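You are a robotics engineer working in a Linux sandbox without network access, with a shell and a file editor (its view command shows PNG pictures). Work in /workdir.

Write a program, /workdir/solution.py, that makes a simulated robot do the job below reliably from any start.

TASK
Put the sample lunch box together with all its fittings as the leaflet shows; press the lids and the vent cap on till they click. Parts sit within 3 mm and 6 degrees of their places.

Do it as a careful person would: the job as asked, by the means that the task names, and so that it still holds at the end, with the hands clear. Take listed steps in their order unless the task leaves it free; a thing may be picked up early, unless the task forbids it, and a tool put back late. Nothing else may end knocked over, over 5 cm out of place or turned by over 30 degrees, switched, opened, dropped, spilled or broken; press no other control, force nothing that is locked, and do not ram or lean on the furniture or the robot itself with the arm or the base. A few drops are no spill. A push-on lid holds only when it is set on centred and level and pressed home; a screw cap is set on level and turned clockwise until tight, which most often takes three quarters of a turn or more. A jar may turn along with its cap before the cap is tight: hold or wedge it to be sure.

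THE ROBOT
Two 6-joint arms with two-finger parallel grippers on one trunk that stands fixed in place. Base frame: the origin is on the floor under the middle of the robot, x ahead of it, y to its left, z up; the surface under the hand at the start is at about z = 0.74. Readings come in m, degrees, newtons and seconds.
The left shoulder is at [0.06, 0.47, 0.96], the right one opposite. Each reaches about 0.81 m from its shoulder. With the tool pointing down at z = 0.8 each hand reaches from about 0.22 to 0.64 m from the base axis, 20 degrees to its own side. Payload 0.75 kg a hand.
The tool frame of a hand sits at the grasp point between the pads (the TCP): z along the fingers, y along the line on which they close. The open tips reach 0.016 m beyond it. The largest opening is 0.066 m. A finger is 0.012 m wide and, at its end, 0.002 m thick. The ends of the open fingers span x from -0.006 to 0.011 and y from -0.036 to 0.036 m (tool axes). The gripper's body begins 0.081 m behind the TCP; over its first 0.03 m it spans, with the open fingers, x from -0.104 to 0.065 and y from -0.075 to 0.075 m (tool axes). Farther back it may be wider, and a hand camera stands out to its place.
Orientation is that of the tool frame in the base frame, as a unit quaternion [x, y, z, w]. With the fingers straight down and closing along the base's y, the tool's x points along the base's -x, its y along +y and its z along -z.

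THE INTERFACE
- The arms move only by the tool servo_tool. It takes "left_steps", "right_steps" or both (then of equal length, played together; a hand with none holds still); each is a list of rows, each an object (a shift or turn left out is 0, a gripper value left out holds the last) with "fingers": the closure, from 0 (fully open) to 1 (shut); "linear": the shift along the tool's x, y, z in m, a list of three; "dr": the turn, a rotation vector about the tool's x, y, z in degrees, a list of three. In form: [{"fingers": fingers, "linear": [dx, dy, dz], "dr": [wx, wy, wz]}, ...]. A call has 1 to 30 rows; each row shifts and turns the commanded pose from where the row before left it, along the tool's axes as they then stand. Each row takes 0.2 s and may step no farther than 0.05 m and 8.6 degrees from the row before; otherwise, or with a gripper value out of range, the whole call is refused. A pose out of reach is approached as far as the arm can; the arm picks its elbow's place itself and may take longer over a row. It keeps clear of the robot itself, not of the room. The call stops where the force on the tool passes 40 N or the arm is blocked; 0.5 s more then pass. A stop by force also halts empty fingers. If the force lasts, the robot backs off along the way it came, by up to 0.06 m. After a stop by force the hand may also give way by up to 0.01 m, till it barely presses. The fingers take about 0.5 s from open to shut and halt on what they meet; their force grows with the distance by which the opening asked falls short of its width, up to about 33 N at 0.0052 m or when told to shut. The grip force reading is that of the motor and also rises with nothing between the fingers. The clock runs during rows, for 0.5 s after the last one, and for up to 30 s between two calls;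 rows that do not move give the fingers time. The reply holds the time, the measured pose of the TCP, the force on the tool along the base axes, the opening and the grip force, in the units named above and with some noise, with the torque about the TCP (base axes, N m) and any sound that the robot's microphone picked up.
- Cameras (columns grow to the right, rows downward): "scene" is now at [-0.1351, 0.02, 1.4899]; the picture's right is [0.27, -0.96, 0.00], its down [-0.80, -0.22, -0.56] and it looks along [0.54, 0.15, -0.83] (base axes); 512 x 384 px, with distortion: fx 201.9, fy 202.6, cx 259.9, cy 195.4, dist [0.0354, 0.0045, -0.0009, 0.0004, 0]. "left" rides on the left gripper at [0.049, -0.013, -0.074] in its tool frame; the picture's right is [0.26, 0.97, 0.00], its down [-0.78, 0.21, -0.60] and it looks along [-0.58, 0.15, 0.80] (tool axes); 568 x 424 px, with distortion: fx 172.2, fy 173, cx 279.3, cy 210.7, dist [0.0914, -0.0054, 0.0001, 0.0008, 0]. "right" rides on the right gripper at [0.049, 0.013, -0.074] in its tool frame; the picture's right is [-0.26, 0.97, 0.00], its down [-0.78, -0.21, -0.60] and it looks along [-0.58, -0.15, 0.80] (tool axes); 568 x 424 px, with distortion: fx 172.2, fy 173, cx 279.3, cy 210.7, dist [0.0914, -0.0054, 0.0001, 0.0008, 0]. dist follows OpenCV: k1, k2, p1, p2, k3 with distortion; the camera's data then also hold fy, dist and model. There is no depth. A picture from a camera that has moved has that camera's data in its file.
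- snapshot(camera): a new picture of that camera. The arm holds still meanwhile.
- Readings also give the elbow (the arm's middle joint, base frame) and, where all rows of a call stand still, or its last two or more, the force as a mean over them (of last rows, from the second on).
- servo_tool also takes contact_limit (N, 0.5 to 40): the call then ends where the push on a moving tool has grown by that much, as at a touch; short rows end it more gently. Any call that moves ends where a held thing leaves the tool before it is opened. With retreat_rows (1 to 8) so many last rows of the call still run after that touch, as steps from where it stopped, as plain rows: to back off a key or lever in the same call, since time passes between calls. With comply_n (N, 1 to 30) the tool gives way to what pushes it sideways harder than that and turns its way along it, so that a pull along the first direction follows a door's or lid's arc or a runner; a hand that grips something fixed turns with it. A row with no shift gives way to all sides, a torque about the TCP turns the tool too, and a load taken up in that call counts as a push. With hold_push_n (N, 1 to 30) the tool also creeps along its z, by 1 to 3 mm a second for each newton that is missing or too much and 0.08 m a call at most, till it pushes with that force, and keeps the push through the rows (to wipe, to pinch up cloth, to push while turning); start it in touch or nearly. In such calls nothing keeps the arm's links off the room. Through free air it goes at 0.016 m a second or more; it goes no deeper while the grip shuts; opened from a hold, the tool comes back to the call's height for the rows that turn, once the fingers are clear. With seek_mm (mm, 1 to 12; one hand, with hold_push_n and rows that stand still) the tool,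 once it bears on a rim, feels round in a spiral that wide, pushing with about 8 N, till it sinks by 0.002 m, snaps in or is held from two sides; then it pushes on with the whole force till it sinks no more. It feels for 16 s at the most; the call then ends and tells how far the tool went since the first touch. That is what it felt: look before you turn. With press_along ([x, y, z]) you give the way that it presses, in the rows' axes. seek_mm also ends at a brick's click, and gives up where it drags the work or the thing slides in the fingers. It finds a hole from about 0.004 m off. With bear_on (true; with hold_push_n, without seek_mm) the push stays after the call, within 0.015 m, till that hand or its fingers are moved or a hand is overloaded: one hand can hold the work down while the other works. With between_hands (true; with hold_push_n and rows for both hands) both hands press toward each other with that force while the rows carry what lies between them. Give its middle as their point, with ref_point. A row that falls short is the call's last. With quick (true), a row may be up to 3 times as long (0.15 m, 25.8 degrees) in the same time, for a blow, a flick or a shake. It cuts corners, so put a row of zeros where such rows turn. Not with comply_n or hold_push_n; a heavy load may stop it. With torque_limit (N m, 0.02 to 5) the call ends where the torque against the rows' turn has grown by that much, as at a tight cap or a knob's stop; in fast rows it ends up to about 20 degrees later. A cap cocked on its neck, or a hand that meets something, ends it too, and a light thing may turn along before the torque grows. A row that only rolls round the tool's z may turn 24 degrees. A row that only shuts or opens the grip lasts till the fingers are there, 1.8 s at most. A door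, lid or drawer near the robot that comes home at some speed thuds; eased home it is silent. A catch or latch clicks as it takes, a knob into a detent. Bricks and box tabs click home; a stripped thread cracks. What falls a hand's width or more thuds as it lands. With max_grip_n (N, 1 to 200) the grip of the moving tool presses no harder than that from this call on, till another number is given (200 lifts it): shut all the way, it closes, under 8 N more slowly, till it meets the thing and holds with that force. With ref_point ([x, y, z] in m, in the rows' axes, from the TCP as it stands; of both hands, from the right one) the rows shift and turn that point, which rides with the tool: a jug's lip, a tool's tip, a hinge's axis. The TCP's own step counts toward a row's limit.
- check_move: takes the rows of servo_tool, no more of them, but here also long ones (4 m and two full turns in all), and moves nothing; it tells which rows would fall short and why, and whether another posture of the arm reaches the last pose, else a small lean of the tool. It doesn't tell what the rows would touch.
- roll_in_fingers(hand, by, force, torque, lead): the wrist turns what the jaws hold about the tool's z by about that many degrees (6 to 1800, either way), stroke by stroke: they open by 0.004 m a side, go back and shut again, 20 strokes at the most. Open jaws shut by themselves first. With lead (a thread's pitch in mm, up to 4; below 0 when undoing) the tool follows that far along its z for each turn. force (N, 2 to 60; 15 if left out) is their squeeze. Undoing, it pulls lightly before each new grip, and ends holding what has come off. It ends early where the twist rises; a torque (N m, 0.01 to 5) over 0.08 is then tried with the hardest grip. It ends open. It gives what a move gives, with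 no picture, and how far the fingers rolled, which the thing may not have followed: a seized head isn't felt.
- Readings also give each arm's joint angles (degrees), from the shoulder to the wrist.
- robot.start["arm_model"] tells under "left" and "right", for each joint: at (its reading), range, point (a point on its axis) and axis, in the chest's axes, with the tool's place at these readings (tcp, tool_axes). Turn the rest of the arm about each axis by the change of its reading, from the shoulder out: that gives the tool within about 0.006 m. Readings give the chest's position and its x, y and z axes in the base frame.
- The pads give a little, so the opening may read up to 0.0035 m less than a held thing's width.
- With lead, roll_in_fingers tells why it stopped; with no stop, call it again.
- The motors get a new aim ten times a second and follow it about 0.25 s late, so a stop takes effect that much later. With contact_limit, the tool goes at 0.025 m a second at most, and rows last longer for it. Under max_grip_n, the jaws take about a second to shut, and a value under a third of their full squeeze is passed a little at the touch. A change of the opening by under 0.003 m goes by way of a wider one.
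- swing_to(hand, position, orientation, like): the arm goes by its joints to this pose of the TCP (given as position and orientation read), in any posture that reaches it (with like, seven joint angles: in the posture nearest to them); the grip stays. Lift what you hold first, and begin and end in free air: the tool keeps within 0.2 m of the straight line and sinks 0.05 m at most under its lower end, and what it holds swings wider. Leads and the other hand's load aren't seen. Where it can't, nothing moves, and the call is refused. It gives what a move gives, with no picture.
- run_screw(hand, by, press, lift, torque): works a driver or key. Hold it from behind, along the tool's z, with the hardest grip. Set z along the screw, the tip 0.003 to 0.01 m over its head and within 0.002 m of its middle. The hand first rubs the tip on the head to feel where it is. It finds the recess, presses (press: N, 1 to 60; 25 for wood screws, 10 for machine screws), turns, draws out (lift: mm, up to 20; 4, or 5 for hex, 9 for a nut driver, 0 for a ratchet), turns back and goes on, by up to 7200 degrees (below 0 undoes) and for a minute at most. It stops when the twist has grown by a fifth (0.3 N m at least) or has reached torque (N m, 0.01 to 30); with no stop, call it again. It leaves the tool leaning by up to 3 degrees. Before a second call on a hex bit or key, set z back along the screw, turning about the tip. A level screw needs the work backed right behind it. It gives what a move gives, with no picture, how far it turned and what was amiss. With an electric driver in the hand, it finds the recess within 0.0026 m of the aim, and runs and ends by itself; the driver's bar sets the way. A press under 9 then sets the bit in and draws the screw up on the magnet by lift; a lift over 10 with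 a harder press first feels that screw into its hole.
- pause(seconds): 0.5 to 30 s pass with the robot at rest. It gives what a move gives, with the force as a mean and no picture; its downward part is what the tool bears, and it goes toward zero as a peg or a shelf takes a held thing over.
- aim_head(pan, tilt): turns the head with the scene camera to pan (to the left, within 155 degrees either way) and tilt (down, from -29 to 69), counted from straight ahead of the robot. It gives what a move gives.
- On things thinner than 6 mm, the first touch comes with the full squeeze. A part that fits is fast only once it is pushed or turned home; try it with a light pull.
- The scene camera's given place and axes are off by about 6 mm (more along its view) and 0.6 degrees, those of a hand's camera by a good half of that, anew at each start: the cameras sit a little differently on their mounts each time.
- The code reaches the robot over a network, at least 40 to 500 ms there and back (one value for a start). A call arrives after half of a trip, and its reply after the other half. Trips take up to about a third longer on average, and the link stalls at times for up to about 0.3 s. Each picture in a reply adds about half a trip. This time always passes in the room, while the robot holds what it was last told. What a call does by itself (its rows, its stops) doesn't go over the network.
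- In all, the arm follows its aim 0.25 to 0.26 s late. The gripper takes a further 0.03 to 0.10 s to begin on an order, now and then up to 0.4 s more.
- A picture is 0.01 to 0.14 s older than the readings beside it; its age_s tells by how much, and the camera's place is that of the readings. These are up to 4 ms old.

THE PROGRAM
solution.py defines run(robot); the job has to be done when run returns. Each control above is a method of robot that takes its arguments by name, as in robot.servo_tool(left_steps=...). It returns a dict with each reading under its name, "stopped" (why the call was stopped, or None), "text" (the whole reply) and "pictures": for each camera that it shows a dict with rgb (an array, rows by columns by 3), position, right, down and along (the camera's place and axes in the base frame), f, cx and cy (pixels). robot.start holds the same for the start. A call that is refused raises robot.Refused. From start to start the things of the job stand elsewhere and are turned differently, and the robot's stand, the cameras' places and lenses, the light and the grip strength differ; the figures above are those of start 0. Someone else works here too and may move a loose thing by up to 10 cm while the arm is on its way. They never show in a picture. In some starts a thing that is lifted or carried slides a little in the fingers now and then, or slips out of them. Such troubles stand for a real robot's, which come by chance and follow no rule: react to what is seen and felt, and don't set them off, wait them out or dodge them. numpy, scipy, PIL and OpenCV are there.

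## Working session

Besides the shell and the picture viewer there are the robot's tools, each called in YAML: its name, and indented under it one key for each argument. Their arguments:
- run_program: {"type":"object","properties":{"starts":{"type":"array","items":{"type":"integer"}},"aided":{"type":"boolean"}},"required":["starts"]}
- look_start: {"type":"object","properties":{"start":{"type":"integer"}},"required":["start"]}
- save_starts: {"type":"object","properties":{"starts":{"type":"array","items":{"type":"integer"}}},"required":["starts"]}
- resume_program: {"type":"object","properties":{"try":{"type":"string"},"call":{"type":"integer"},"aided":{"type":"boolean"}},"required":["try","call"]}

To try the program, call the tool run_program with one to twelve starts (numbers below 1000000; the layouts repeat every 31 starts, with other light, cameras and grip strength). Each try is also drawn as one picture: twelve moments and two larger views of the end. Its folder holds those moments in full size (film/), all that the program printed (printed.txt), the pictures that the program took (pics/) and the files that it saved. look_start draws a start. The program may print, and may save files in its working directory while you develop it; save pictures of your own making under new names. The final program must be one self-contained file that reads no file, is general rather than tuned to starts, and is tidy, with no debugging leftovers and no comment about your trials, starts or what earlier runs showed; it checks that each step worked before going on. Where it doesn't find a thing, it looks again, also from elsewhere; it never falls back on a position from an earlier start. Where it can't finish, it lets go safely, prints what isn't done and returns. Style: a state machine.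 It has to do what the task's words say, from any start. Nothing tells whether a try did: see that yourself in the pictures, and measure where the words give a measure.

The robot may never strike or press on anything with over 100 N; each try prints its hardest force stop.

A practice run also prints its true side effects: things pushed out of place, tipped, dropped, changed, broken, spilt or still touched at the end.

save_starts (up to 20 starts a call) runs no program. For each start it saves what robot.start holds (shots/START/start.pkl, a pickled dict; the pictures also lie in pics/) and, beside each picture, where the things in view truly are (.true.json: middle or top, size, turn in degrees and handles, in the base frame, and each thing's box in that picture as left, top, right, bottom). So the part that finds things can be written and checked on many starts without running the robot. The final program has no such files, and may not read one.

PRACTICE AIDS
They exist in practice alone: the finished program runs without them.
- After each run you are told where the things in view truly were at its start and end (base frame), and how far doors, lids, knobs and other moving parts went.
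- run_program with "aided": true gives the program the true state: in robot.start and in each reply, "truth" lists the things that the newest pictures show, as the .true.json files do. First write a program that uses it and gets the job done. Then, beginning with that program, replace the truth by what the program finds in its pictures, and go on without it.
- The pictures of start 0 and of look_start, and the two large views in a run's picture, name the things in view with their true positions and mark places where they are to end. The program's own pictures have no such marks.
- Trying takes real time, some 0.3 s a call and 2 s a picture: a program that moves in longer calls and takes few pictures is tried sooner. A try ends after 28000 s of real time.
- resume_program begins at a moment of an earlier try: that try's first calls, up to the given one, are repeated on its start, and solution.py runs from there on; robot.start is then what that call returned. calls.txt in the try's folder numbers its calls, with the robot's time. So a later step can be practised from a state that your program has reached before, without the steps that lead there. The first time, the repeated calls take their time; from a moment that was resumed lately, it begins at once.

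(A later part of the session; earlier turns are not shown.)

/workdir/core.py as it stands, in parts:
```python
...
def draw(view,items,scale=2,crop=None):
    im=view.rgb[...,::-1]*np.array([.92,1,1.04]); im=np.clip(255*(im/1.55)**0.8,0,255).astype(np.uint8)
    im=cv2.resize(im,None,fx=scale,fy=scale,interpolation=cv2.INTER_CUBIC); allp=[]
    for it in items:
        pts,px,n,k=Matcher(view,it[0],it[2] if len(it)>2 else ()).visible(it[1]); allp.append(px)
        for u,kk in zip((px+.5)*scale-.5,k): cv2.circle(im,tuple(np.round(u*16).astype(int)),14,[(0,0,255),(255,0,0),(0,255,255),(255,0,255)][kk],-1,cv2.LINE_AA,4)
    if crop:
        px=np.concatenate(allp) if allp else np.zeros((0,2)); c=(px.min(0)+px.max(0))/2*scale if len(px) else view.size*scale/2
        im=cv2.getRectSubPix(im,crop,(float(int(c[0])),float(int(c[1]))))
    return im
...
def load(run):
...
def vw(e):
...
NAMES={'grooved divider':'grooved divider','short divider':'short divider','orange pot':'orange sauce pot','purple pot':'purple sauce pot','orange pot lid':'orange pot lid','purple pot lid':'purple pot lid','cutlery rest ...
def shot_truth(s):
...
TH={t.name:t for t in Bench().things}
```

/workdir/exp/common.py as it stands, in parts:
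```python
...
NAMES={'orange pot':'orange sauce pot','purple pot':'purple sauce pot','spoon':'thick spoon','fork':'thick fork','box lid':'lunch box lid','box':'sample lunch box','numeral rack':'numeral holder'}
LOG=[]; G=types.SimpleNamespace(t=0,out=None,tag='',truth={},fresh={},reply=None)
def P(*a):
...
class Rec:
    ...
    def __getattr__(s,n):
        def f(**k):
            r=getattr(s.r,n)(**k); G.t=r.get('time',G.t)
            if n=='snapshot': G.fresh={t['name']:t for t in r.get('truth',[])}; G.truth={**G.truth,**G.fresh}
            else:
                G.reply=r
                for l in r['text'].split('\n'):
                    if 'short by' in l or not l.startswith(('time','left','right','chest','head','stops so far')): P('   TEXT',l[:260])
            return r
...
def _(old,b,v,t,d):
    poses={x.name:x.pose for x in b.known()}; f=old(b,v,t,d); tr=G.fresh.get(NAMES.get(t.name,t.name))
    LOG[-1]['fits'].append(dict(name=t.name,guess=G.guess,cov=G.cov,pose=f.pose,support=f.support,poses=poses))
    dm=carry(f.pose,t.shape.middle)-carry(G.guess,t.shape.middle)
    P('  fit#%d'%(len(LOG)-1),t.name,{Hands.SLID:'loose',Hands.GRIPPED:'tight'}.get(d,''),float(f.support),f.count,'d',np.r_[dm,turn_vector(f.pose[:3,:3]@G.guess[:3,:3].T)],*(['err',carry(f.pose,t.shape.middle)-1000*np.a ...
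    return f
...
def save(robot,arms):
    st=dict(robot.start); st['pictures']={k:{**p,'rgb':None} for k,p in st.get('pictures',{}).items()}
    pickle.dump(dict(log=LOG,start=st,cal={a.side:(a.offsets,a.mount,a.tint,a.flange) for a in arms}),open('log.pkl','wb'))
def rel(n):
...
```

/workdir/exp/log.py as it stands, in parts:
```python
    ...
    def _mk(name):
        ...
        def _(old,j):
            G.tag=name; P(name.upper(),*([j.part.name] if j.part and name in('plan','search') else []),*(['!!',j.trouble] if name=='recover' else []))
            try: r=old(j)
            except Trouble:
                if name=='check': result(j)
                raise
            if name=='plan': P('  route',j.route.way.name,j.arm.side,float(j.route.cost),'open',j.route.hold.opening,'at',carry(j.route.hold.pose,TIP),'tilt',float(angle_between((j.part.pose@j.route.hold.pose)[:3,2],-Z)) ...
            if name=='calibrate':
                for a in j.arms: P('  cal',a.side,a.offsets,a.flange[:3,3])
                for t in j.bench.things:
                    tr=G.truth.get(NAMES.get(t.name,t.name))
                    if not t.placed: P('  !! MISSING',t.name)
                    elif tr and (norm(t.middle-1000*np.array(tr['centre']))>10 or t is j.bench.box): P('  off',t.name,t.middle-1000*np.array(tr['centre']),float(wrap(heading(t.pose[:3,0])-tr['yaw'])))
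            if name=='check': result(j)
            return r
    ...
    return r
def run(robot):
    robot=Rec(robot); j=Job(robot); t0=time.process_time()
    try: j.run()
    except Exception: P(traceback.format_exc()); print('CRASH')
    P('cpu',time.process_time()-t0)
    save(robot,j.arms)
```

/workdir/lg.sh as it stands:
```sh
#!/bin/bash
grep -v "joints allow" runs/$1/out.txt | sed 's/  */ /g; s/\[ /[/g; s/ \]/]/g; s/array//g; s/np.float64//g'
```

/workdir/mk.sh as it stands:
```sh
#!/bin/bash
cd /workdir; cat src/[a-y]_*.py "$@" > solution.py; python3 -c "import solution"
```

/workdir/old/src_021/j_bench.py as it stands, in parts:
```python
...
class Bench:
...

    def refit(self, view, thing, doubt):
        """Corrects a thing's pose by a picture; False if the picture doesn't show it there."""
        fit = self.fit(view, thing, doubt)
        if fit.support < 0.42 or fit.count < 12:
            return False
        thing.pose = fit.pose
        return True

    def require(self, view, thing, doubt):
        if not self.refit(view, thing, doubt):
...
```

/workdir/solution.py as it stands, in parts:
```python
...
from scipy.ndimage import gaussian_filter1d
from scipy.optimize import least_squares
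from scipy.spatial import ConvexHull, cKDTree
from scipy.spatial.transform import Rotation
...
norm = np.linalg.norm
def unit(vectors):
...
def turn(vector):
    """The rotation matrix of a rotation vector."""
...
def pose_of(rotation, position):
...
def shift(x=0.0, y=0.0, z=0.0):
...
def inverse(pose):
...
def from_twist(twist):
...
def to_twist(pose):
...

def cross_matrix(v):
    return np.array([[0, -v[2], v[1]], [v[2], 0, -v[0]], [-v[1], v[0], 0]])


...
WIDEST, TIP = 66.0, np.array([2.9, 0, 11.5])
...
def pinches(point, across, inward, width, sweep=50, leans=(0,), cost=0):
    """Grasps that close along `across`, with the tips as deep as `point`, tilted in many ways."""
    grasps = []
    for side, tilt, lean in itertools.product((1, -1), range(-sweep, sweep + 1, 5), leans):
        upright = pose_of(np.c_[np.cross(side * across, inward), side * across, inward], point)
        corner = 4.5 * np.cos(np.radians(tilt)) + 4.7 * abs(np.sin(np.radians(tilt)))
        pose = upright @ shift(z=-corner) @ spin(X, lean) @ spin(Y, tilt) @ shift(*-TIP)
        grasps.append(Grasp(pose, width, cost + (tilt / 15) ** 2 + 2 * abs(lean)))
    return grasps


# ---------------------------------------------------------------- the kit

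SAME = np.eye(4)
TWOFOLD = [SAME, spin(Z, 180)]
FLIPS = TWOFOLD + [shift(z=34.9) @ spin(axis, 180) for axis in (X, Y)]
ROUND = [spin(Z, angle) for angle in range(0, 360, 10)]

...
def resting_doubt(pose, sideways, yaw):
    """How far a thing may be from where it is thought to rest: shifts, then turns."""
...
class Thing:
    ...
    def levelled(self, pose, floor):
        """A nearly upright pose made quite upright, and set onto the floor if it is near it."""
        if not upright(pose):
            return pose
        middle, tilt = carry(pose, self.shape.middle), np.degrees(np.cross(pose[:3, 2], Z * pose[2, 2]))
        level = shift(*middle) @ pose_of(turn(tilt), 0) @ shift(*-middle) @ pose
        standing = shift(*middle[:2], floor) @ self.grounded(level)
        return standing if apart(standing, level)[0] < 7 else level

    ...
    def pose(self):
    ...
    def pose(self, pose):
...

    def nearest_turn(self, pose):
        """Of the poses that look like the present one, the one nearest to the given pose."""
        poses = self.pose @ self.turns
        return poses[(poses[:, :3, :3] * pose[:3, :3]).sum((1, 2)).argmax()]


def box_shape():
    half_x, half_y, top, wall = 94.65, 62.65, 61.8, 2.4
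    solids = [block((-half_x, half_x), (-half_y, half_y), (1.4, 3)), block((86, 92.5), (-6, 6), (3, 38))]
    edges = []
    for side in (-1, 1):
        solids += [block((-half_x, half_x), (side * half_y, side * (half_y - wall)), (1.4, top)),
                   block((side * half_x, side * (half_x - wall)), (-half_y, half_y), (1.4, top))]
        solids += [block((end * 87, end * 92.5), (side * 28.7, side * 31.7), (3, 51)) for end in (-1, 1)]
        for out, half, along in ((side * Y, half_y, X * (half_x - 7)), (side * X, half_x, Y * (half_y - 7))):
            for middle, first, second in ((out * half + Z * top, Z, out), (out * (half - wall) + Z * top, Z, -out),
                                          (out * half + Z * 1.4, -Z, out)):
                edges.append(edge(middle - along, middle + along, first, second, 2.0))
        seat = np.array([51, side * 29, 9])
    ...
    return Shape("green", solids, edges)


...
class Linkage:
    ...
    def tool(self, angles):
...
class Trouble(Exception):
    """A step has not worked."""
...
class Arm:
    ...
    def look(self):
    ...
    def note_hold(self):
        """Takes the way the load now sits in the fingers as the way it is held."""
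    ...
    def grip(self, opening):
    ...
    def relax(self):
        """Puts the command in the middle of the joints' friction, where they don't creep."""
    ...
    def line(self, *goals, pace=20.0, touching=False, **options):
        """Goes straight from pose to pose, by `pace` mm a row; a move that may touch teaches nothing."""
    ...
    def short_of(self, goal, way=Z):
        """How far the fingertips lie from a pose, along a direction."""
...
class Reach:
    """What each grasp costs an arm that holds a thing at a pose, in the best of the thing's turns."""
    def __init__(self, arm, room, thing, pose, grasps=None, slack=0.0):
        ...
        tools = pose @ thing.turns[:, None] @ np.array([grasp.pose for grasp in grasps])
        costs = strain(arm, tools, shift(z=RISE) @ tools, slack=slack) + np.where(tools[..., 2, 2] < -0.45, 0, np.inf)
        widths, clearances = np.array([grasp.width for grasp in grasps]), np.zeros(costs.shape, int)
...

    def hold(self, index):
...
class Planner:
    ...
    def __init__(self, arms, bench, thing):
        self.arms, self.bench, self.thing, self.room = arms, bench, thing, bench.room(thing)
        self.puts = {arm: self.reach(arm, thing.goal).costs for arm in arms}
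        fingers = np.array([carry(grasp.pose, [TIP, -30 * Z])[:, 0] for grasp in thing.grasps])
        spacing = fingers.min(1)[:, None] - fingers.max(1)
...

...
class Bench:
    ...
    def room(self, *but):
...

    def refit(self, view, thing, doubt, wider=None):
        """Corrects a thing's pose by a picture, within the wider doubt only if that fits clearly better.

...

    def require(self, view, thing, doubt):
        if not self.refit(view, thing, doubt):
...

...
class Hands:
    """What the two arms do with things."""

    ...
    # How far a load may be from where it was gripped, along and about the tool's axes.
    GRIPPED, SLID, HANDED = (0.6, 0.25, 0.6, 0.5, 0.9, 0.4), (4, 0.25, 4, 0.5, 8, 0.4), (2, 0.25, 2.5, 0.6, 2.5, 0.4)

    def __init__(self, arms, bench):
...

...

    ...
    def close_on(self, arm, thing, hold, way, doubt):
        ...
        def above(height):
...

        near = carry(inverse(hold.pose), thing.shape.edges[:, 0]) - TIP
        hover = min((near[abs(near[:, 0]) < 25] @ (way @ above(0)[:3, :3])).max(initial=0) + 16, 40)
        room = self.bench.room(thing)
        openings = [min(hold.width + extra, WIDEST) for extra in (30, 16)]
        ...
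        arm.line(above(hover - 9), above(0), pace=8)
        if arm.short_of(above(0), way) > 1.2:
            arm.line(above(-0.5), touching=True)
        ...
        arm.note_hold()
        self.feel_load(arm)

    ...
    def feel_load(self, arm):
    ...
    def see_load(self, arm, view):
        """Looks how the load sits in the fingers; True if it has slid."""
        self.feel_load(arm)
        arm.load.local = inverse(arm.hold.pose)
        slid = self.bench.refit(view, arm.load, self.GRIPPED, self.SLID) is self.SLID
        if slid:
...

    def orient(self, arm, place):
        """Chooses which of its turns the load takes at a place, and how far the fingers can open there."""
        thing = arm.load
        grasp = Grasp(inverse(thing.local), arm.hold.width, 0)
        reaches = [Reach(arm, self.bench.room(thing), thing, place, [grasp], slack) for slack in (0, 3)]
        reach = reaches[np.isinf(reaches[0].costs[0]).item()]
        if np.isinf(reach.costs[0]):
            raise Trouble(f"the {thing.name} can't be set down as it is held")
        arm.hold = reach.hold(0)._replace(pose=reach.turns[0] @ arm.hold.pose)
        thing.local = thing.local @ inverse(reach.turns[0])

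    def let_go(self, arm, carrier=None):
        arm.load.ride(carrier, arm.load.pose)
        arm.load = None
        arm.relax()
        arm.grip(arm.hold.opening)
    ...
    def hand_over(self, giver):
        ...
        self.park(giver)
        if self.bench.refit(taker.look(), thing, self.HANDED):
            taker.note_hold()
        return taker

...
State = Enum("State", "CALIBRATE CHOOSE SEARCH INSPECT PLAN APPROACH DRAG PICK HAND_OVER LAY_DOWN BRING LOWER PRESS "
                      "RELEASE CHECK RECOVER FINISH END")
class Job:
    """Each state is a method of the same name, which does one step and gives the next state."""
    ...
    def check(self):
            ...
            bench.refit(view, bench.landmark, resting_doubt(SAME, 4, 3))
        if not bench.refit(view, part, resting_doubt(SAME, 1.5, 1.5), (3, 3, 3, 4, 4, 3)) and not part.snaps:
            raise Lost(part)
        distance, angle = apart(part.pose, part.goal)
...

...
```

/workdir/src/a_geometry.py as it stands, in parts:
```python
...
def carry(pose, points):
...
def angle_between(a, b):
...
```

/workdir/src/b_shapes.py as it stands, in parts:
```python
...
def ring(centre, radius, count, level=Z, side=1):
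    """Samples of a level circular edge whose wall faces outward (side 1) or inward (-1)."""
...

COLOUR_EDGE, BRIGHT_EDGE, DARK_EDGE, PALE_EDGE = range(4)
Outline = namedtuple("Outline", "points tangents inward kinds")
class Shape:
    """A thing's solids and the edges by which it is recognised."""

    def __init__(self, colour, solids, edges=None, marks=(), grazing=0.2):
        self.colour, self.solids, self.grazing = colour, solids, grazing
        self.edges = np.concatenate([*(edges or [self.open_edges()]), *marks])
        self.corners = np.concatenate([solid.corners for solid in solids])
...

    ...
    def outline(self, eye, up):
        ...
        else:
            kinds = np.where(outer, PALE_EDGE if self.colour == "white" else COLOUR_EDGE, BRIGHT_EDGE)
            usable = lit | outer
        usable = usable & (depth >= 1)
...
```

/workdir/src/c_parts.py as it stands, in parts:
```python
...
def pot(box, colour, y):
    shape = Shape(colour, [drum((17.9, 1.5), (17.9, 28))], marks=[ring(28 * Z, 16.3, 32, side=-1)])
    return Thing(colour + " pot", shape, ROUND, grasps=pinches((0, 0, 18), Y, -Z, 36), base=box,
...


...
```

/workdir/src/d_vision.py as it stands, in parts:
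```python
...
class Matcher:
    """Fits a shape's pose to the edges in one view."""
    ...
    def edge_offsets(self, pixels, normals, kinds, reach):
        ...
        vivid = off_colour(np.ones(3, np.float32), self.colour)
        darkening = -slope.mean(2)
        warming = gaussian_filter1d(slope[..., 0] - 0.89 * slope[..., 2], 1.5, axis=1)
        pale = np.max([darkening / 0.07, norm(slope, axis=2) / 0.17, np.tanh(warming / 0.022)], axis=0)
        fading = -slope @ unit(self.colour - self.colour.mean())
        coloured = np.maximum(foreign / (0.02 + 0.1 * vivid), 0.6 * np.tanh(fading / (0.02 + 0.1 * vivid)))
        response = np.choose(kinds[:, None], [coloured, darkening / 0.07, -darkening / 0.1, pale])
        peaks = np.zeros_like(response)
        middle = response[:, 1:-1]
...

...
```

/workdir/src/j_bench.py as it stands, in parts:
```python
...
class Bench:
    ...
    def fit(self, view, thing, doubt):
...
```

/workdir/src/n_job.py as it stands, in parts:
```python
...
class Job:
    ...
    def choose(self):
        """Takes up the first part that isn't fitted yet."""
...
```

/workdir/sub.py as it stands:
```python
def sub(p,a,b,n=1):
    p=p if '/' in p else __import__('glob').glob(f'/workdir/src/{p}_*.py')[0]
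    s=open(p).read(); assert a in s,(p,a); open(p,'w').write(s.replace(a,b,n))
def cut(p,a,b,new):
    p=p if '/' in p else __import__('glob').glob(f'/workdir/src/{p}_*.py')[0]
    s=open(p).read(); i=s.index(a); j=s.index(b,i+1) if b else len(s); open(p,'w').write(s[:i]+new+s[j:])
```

View /workdir/v/a.png

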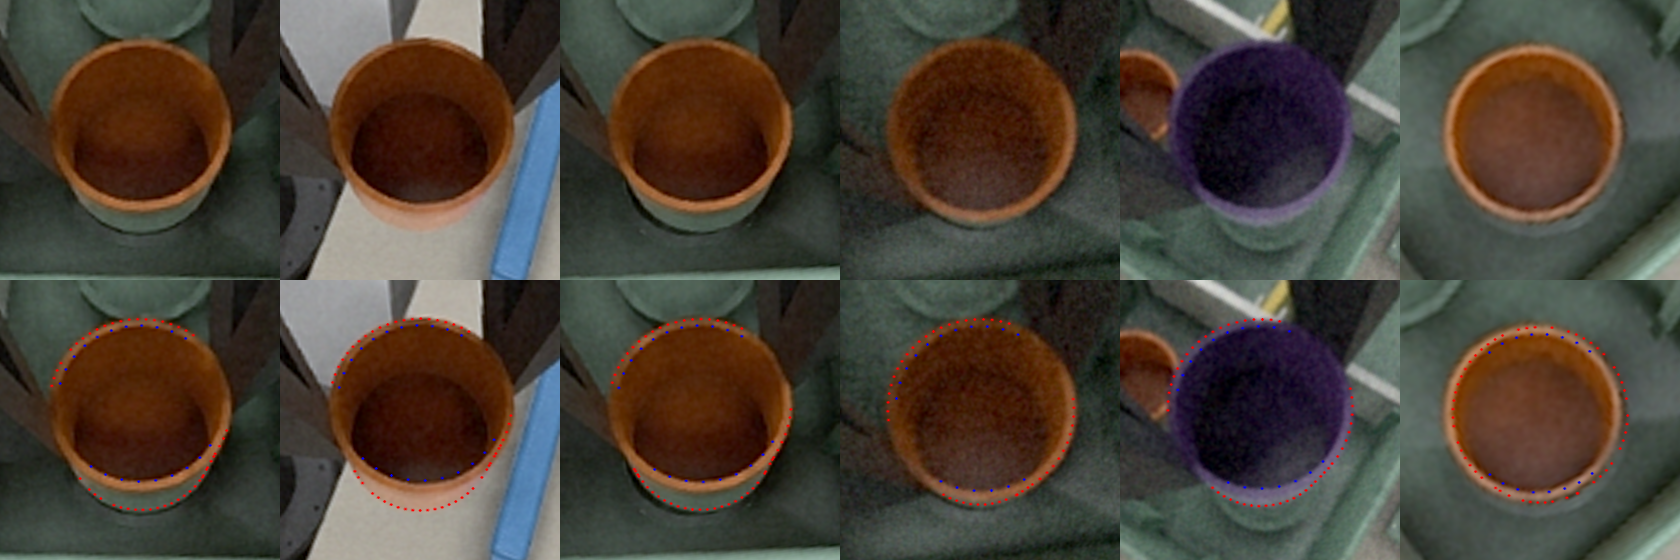

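```bash
cd /workdir && python3 - <<'E'
from sub import *
sub('b','DARK_EDGE, PALE_EDGE = range(4)','DARK_EDGE, PALE_EDGE, RIM_EDGE = range(5)')
sub('b','''by which it is recognised."""

    def __init__(self, colour, solids, edges=None, marks=(), grazing=0.2):
        self.colour, self.solids, self.grazing = colour, solids, grazing
''','''by which it is recognised; glossy walls mirror what is around them."""

    def __init__(self, colour, solids, edges=None, marks=(), grazing=0.2, glossy=False):
        self.colour, self.solids, self.grazing, self.glossy = colour, solids, grazing, glossy
''')
sub('b','''        else:
            kinds = np.where(outer, PALE''','''        elif self.glossy:
            kinds = np.where(outer, COLOUR_EDGE, RIM_EDGE)
            usable = lit | (np.maximum(facing_first, facing_second)[keep] > 0.55)
        else:
            kinds = np.where(outer, PALE''')
sub('d','''        response = np.choose(kinds[:, None], [coloured, darkening / 0.07, -darkening / 0.1, pale])
''','''        response = np.choose(kinds[:, None], [coloured, bright, -0.7 * bright, pale, np.maximum(coloured, bright)])
''')
sub('d','darkening = -slope.mean(2)','bright = -slope.mean(2) / 0.07')
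sub('d','[darkening / 0.07, norm','[bright, norm')
sub('c','marks=[ring(28 * Z, 16.3, 32, side=-1)])','marks=[ring(28 * Z, 16.3, 48, side=-1)], grazing=0, glossy=True)')
E
cat > sl2.py <<'E'
# redo held fits: sl2.py runs(comma) name-substring...
from core import *
import multiprocessing as mp
def one(r):
    L=load(r); R=[]
    for i,e in enumerate(L):
        F=e['fits']
        if len(F)>=2 and F[0]['name']==F[1]['name'] and NAMES[F[0]['name']] in e['fresh'] and any(F[0]['name'].endswith(a) for a in sys.argv[2:]) and e['tag']!='check':
            n=F[0]['name']; tr=e['truth'][NAMES[n]]; S=TH[n].shape; o=[]
            def err(p): return (carry(p,S.middle)[2]-1000*tr['centre'][2]-.7, min(abs(x-tr['tilt']) for a in [angle_between(p[:3,2],Z)] for x in (a,180-a)))
            for f in sorted(F[:2],key=lambda f:np.trace(f['cov'])):
                g=Matcher(vw(e),S,[(TH[m].shape,p) for m,p in f['poses'].items() if m!=n]).fit(f['guess'],f['cov']); o+=[g.support,*err(g.pose)]
            R.append((r,i,n,o))
    return R
cv2.setNumThreads(1)
with mp.Pool(2) as p: R=sum(p.map(one,[f.split('/')[1] for a in sys.argv[1].split(',') for f in sorted(glob.glob(f'runs/{a}*/log.pkl'))]),[])
np.set_printoptions(precision=2)
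for n in sorted({x[2] for x in R}):
    A=np.array([x[3] for x in R if x[2]==n]); print(n,len(A),'median',np.median(abs(A),0),'p90',np.percentile(abs(A),90,0))
    for r,i,m,o in R:
        if m==n and (o[3]>o[0]+.1 and o[2]<2 or o[5]>3.5 and TH[n].plate): print('   ',r,i,np.array(o))
E
OMP_NUM_THREADS=1 python3 sl2.py 021,022 pot divider
```

```text
multiprocessing.pool.RemoteTraceback: 
"""
Traceback (most recent call last):
  File "/workdir/sl2.py", line 12, in one
    g=Matcher(vw(e),S,[(TH[m].shape,p) for m,p in f['poses'].items() if m!=n]).fit(f['guess'],f['cov']); o+=[g.support,*err(g.pose)]
  File "/workdir/src/d_vision.py", line 228, in fit
    fits += [self.refine(pose, guess, covariance) for pose in [start] + self.search(start, width * covariance, 2)]
                                                                        ~~~~~~~~~~~^^^^^^^^^^^^^^^^^^^^^^^^^^^^^^
  File "/workdir/src/d_vision.py", line 192, in search
    rise = np.choose(kinds, [hue, -light, light, np.max([0.8 * hue, -light, 0.5 * light], axis=0)])
ValueError: invalid entry in choice array
"""

The above exception was the direct cause of the following exception:

Traceback (most recent call last):
  File "/workdir/sl2.py", line 16, in <module>
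    with mp.Pool(2) as p: R=sum(p.map(one,[f.split('/')[1] for a in sys.argv[1].split(',') for f in sorted(glob.glob(f'runs/{a}*/log.pkl'))]),[])
                                ~~~~~^^^^^^^^^^^^^^^^^^^^^^^^^^^^^^^^^^^^^^^^^^^^^^^^^^^^^^^^^^^^^^^^^^^^^^^^^^^^^^^^^^^^^^^^^^^^^^^^^^^^^^^^
ValueError: invalid entry in choice array
```

```bash
cd /workdir && python3 - <<'E'
from sub import *
sub('d','''            rise = np.choose(kinds, [hue, -light, light, np.max([0.8 * hue, -light, 0.5 * light], axis=0)])
''','''            pale = np.max([0.8 * hue, -light, 0.5 * light], axis=0)
            rise = np.choose(kinds, [hue, -light, light, pale, np.maximum(hue, -light)])
''')
sub('./core.py','(255,0,255)][kk]','(255,0,255),(0,255,0)][kk]')
E
OMP_NUM_THREADS=1 python3 sl2.py 021,022 pot divider 2>&1 | tail -30
```

```text
grooved divider 61 median [0.76 0.95 0.69 0.77 0.76 0.57] p90 [0.92 2.   2.63 0.92 1.76 1.22]
    022_start4 47 [ 0.58 -0.96  0.    0.78 -1.93  0.22]
orange pot 58 median [0.79 0.62 0.53 0.82 0.8  0.4 ] p90 [0.88 1.76 3.06 0.94 2.26 1.  ]
    022_start5 53 [0.63 4.57 0.5  0.79 1.61 0.36]
    022_start5 57 [0.8  2.17 1.88 0.94 3.04 2.64]
    022_start5 79 [0.84 1.94 1.99 0.96 2.91 1.93]
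purple pot 34 median [0.78 0.49 0.43 0.78 0.4  0.5 ] p90 [0.92 0.92 0.87 0.92 1.   1.51]
short divider 39 median [0.69 1.64 0.54 0.77 0.73 0.74] p90 [0.78 4.7  1.16 0.83 1.82 2.1 ]
    021_start0 37 [0.8  1.87 0.76 0.81 0.68 4.16]
    021_start1 69 [ 0.56 -7.68  0.52  0.67 -2.17  0.77]
    021_start10 47 [ 0.73  4.15  0.89  0.83 -0.42  0.91]
    021_start10 51 [ 0.69  4.64  0.7   0.8  -0.1   0.64]
```

```bash
cd /workdir && ./lg.sh 022_start4 | awk '($1>=190 && $1<=268) || ($1>=570 && $1<=625)' | grep -v "loose\|CHOOSE\|APPROACH\|grip 66\|PICK\|CHECK\|RELEASE" | cut -c1-120; ./lg.sh 022_start5 | awk '($1>=180 && $1<=260)' | grep "find\|route\|TEXT\|[A-Z][A-Z]$" | cut -c1-120
```

```text
192 find#21 grooved divider [116. 108. 96. 88.] err [-6. 1.9 6.1] up [0. -1. -0.1] tilt 59
192 PLAN grooved divider
192 route RELAY left 106.04 open 45 at [40. -1.9 17.5] tilt 34.79 [372.5 -180.]
212 fit#22 grooved divider 0.48 128 d [-1.1 0.2 -1.4 2. 0.2 0.3] err [-7.1 2.1 4.7] tilt 59
215 line dz -49 miss [-0.6 1.3 0.1] w 66.0
215 fit#23 grooved divider 0.46 154 d [-0. -0.5 -0.2 0.1 -0.1 0.1] err [-7.1 1.6 4.5] tilt 59
217 grip 45.00 -> 45.00 0.20
219 line dz -18 miss [0.1 0.7 -0.3] w 45.0
221 grip 0.00 -> 0.00 17.60
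221 RECOVER !! the grooved divider is not where it was
224 grip 45.00 -> 44.70 0.10
226 line dz 65 miss [-1.8 0.6 -1.] w 44.7
226 SEARCH grooved divider
238 find#25 grooved divider [187. 185. 165. 164.] err [-3. 2.4 0.6] up [0. -1. -0.] tilt 90
238 INSPECT
267 find#27 grooved divider [144. 143. 125. 124.] err [-3.6 2.4 -0.3] up [0. -1. 0.] tilt 90
267 PLAN grooved divider
267 route RELAY left 106.04 open 45 at [-40. -1.9 17.5] tilt 34.76 [337.5 -180.]
578 fit#60 orange pot 0.68 120 d [0.5 -0.4 -0.2 0. 0. 0.2] err [0.4 2.4 0.6] tilt 0
581 line dz -44 miss [-0.6 1.6 -1.7] w 65.8
581 fit#61 orange pot 0.78 132 d [-0.2 0.1 0. 0. -0. 0.] err [0.2 2.5 0.8] tilt 0
582 grip 46.00 -> 45.70 0.00
584 line dz -18 miss [0.6 -1.6 2.9] w 45.7
586 line dz -3 miss [-0.4 1.3 -2.5] w 45.7
589 grip 0.00 -> 34.50 23.00
591 line dz 70 miss [0.1 -0.5 -0.1] w 34.5
591 fit#62 orange pot tight 0.79 93 d [0.1 0.1 0.4 0. -0.1 0.] err [0.2 2.4 0.4] tilt 0
591 BRING
591 RECOVER !! the orange pot can't be set down as it is held
591 LAY_DOWN
598 fit#63 orange pot tight 0.65 95 d [-0.1 0.1 0.5 -0.1 -0.1 -0.] err [-0.5 0.9 0.7] tilt 0
602 line dz -72 miss [-0.9 0.7 1.4] w 34.5
604 grip 46.00 -> 46.50 0.00
607 line dz 70 miss [0.7 -1.1 2.3] w 46.5
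607 PLAN orange pot
607 route DIRECT left 28.45 open 46 at [0. -0. 23.8] tilt 20.00
612 fit#64 orange pot 0.63 118 d [-1.2 0.5 -0. -0. 0. -0.2] err [-0.2 0.5 0.7] tilt 0
614 line dz -49 miss [0.9 2. -0.7] w 66.0
614 fit#65 orange pot 0.67 128 d [-0.2 0.1 0.1 -0. 0. 0.] err [-0.4 0.6 0.8] tilt 0
616 grip 46.00 -> 46.00 0.10
618 line dz -18 miss [-1. 1.4 -1.4] w 46.0
621 grip 0.00 -> 34.30 22.80
623 line dz 70 miss [0.8 0. 0.5] w 34.3
623 fit#66 orange pot tight 0.63 94 d [0.4 0.8 -0.1 -0.3 -0. 0.] err [-0.9 0.5 0.5] tilt 0
623 BRING
189 TEXT stopped in row 7 (left hand): the held thing left the tool; the commanded pose is now the measured one
191 CHOOSE
201 find#25 grooved divider [170. 166. 165. 163.] err [2.1 -3.6 -3.9] up [-0. -1. 0.1] tilt 90
201 CHOOSE
201 INSPECT
220 find#27 grooved divider [148. 146. 146. 144.] err [1.2 -4.6 1.4] up [0. 1. -0.1] tilt 90
220 route HAND_OVER left 69.68 open 45 at [-40. 3.2 17.5] tilt 6.16
220 APPROACH
231 PICK
241 HAND_OVER
```

```bash
cd /workdir && python3 - <<'E'
from sub import *
sub('a','''def cross_matrix''','''def righting(point, skewed, straight):
    """The small turn about a point that takes one direction to another."""
    return shift(*point) @ pose_of(turn(np.degrees(np.cross(skewed, unit(straight)))), 0) @ shift(*-point)


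def cross_matrix''')
sub('a','from scipy.optimize import least_squares\n','')
sub('c','''        middle, tilt = carry(pose, self.shape.middle), np.degrees(np.cross(pose[:3, 2], Z * pose[2, 2]))
        level = shift(*middle) @ pose_of(turn(tilt), 0) @ shift(*-middle) @ pose
''','''        middle = carry(pose, self.shape.middle)
        level = righting(middle, pose[:3, 2], Z * pose[2, 2]) @ pose
''')
cut('c','''
    def nearest_turn''','''

def box_shape''','')
sub('c','''    return grasps

''','''    return grasps


def squared(tool):
    """A tool pose in a thing's frame, once the pads have set the thing's walls straight between them."""
    across = tool[:3, 1]
    return righting(carry(tool, TIP), across, across * (Z if abs(across[2]) > 0.5 else X + Y)) @ tool

''')
sub('i','''        self.puts = {arm: self.reach(arm, thing.goal).costs for arm in arms}
''','''        held = [grasp._replace(pose=squared(grasp.pose)) for grasp in thing.grasps]
        self.puts = {arm: Reach(arm, self.room, thing, thing.goal, held).costs for arm in arms}
''')
cut('m','''        if arm.short_of(above(0), way) > 1.2''','''        self.feel_load(arm)''','''        if arm.short_of(above(0), way) > np.clip(depth / 3, 1.2, 3.2):
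            arm.line(above(0), touching=True)
        if arm.short_of(above(0), way) > 3.5:
            raise Trouble(f"the fingers don't get down to the {thing.name}")
        arm.relax()
        arm.grip(0)
        missed = to_twist(inverse(above(0)) @ arm.pose) * (1, 0, 1, 0, 1, 0)
        arm.load, arm.hold = thing, hold._replace(pose=squared(hold.pose) @ from_twist(missed))
        thing.carrier, thing.local = arm, inverse(arm.hold.pose)
''')
sub('m','''        hover = min((near[abs(near[:, 0]) < 25] @ (way @ above(0)[:3, :3])).max(initial=0) + 16, 40)
''','''        depth = (near[abs(near[:, 0]) < 25] @ (way @ above(0)[:3, :3])).max(initial=0) + 4
        hover = min(depth + 12, 40)
''')
sub('m','''    GRIPPED, SLID, HANDED = (0.6, 0.25, 0.6, 0.5, 0.9, 0.4), (4, 0.25, 4, 0.5, 8, 0.4), (2, 0.25, 2.5, 0.6, 2.5, 0.4)
''','''    GRIPPED = (0.6, 0.25, 0.6, 0.5, 0.9, 0.4)
    DROOPED = (1.5, 0.25, 2, 0.6, 3.5, 0.4)
    SLID = (4, 0.25, 4, 0.5, 8, 0.4)
''')
sub('m','self.GRIPPED, self.SLID) is','self.DROOPED if arm.load.plate else self.GRIPPED, self.SLID) is')
sub('m','''        if self.bench.refit(taker.look(), thing, self.HANDED):
            taker.note_hold()
''','''        self.see_load(taker, taker.look())
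''')
sub('m','''        reaches = [Reach(arm, self.bench.room(thing), thing, place, [grasp], slack) for slack in (0, 3)]
        reach = reaches[np.isinf(reaches[0].costs[0]).item()]
        if np.isinf(reach.costs[0]):
''','''        reaches = (Reach(arm, self.bench.room(thing), thing, place, [grasp], slack) for slack in (0, 2, 4, 6))
        reach = next((reach for reach in reaches if np.isfinite(reach.costs[0])), None)
        if reach is None:
''')
sub('i','slack=slack) + np.where','slack=slack / 2) + np.where')
sub('n','''        if not bench.refit(view, part, resting_doubt(SAME, 1.5, 1.5), (3, 3, 3, 4, 4, 3)) and not part.snaps:
''','''        if not (bench.refit(view, part, resting_doubt(SAME, 1.5, 1.5)) or part.snaps
                or bench.refit(view, part, (3, 3, 3, 4, 4, 3))):
''')
cut('j','''    def refit(''','''    def require''','''    def refit(self, view, thing, doubt):
        """Corrects a thing's pose by a picture; False if the picture doesn't show it there."""
        fit = self.fit(view, thing, doubt)
        if fit.support < 0.42 or fit.count < 12:
            return False
        thing.pose = fit.pose
        return True

''')
cut('m','''        arm.load.local = inverse(arm.hold.pose)
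        slid''','''
    def orient''','''        thing = arm.load
        thing.local = inverse(arm.hold.pose)
        tight = self.bench.fit(view, thing, self.DROOPED if thing.plate else self.GRIPPED)
        loose = self.bench.fit(view, thing, self.SLID)
        moved = norm(carry(loose.pose - tight.pose, thing.shape.corners), axis=1).max()
        if loose.support > max(tight.support + 0.14, 0.45) and moved > 1.5:
            thing.pose = loose.pose
            arm.note_hold()
            return True
        if tight.support > 0.42:
            thing.pose = tight.pose
        return False
''')
sub('exp/common.py',"Hands.GRIPPED:'tight'","Hands.GRIPPED:'tight',Hands.DROOPED:'tight'")
sub('exp/common.py',"support=f.support,","support=f.support,count=f.count,")
sub('exp/common.py',"            r=getattr(s.r,n)(**k);","            r=getattr(s.r,n)(**k); G.calls+=1;")
sub('exp/common.py',"G=types.SimpleNamespace(t=0,","SNAPS=[]; G=types.SimpleNamespace(calls=0,t=0,")
sub('exp/common.py',"dict(log=LOG,","dict(log=LOG,snaps=SNAPS,")
sub('exp/log.py',"            G.tag=name; P(","            SNAPS.append((G.calls,G.t,name,freeze(j))); G.tag=name; P(")
cut('exp/log.py','def run(robot)',None,'''import io,zlib,base64
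def _objs(j): return [j.robot,j.bench,j.hands,*j.arms,*j.bench.things,Hold,Route,*Way]
def freeze(j):
    O=_objs(j)
    class Pk(pickle.Pickler):
        def persistent_id(s,o): return next((i for i,x in enumerate(O) if x is o),None)
    b=io.BytesIO(); Pk(b).dump(({**j.__dict__,'trouble':None},j.bench.__dict__,[{k:v for k,v in a.__dict__.items() if k!='linkage'} for a in j.arms],[a.linkage.__dict__ for a in j.arms],[{k:getattr(t,k) for k in('carrier','local','fitted','lies')} for t in j.bench.things],G.truth)); return zlib.compress(b.getvalue())
def thaw(j,data):
    O=_objs(j)
    class U(pickle.Unpickler):
        def persistent_load(s,i): return O[i]
    a,b,c,l,d,G.truth=U(io.BytesIO(zlib.decompress(data))).load(); j.__dict__.update(a); j.bench.__dict__.update(b)
    for x,y in [*zip(j.arms,c),*zip([a.linkage for a in j.arms],l),*zip(j.bench.things,d)]: x.__dict__.update(y)
RESUME=None
def run(robot):
    robot=Rec(robot); t0=time.process_time()
    if RESUME:
        robot.start,(G.calls,G.t,name,data)=pickle.loads(base64.b64decode(RESUME)); j=Job(robot); thaw(j,data)
        def first(): del j.calibrate; return State[name.upper()]
        j.calibrate=first
    else: j=Job(robot)
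    try: j.run()
    except Exception: P(traceback.format_exc()); print('CRASH')
    P('cpu',time.process_time()-t0)
    save(robot,j.arms)
''')
E
cat > rs.py <<'E'
# rs.py run time [extra files]: builds solution.py to resume at the last state entered before that time
import sys,pickle,base64,os
D=pickle.load(open(f'runs/{sys.argv[1]}/log.pkl','rb')); s=[s for s in D['snaps'] if s[1]<=float(sys.argv[2])+.5 and s[2]!='recover'][-1]
open('exp/resume.py','w').write('RESUME=%r\n'%base64.b64encode(pickle.dumps((D['start'],s))))
os.system('./mk.sh exp/common.py exp/log.py exp/resume.py '+' '.join(sys.argv[3:])); print('call',*s[:3])
E
./mk.sh exp/common.py exp/log.py; python3 - <<'E'
from core import *
print([(s,t['tilt'],t['centre'][2]) for s in range(31) for t in [shot_truth(s).get('grooved divider')] if t and t.get('tilt') not in(0,90)] if 'tilt' in shot_truth(0)['grooved divider'] else [(s,shot_truth(s)['grooved divider']['centre'][2]) for s in range(31)])
E
```

```text
[(0, 81, 0.745), (4, 59, 0.748)]
```

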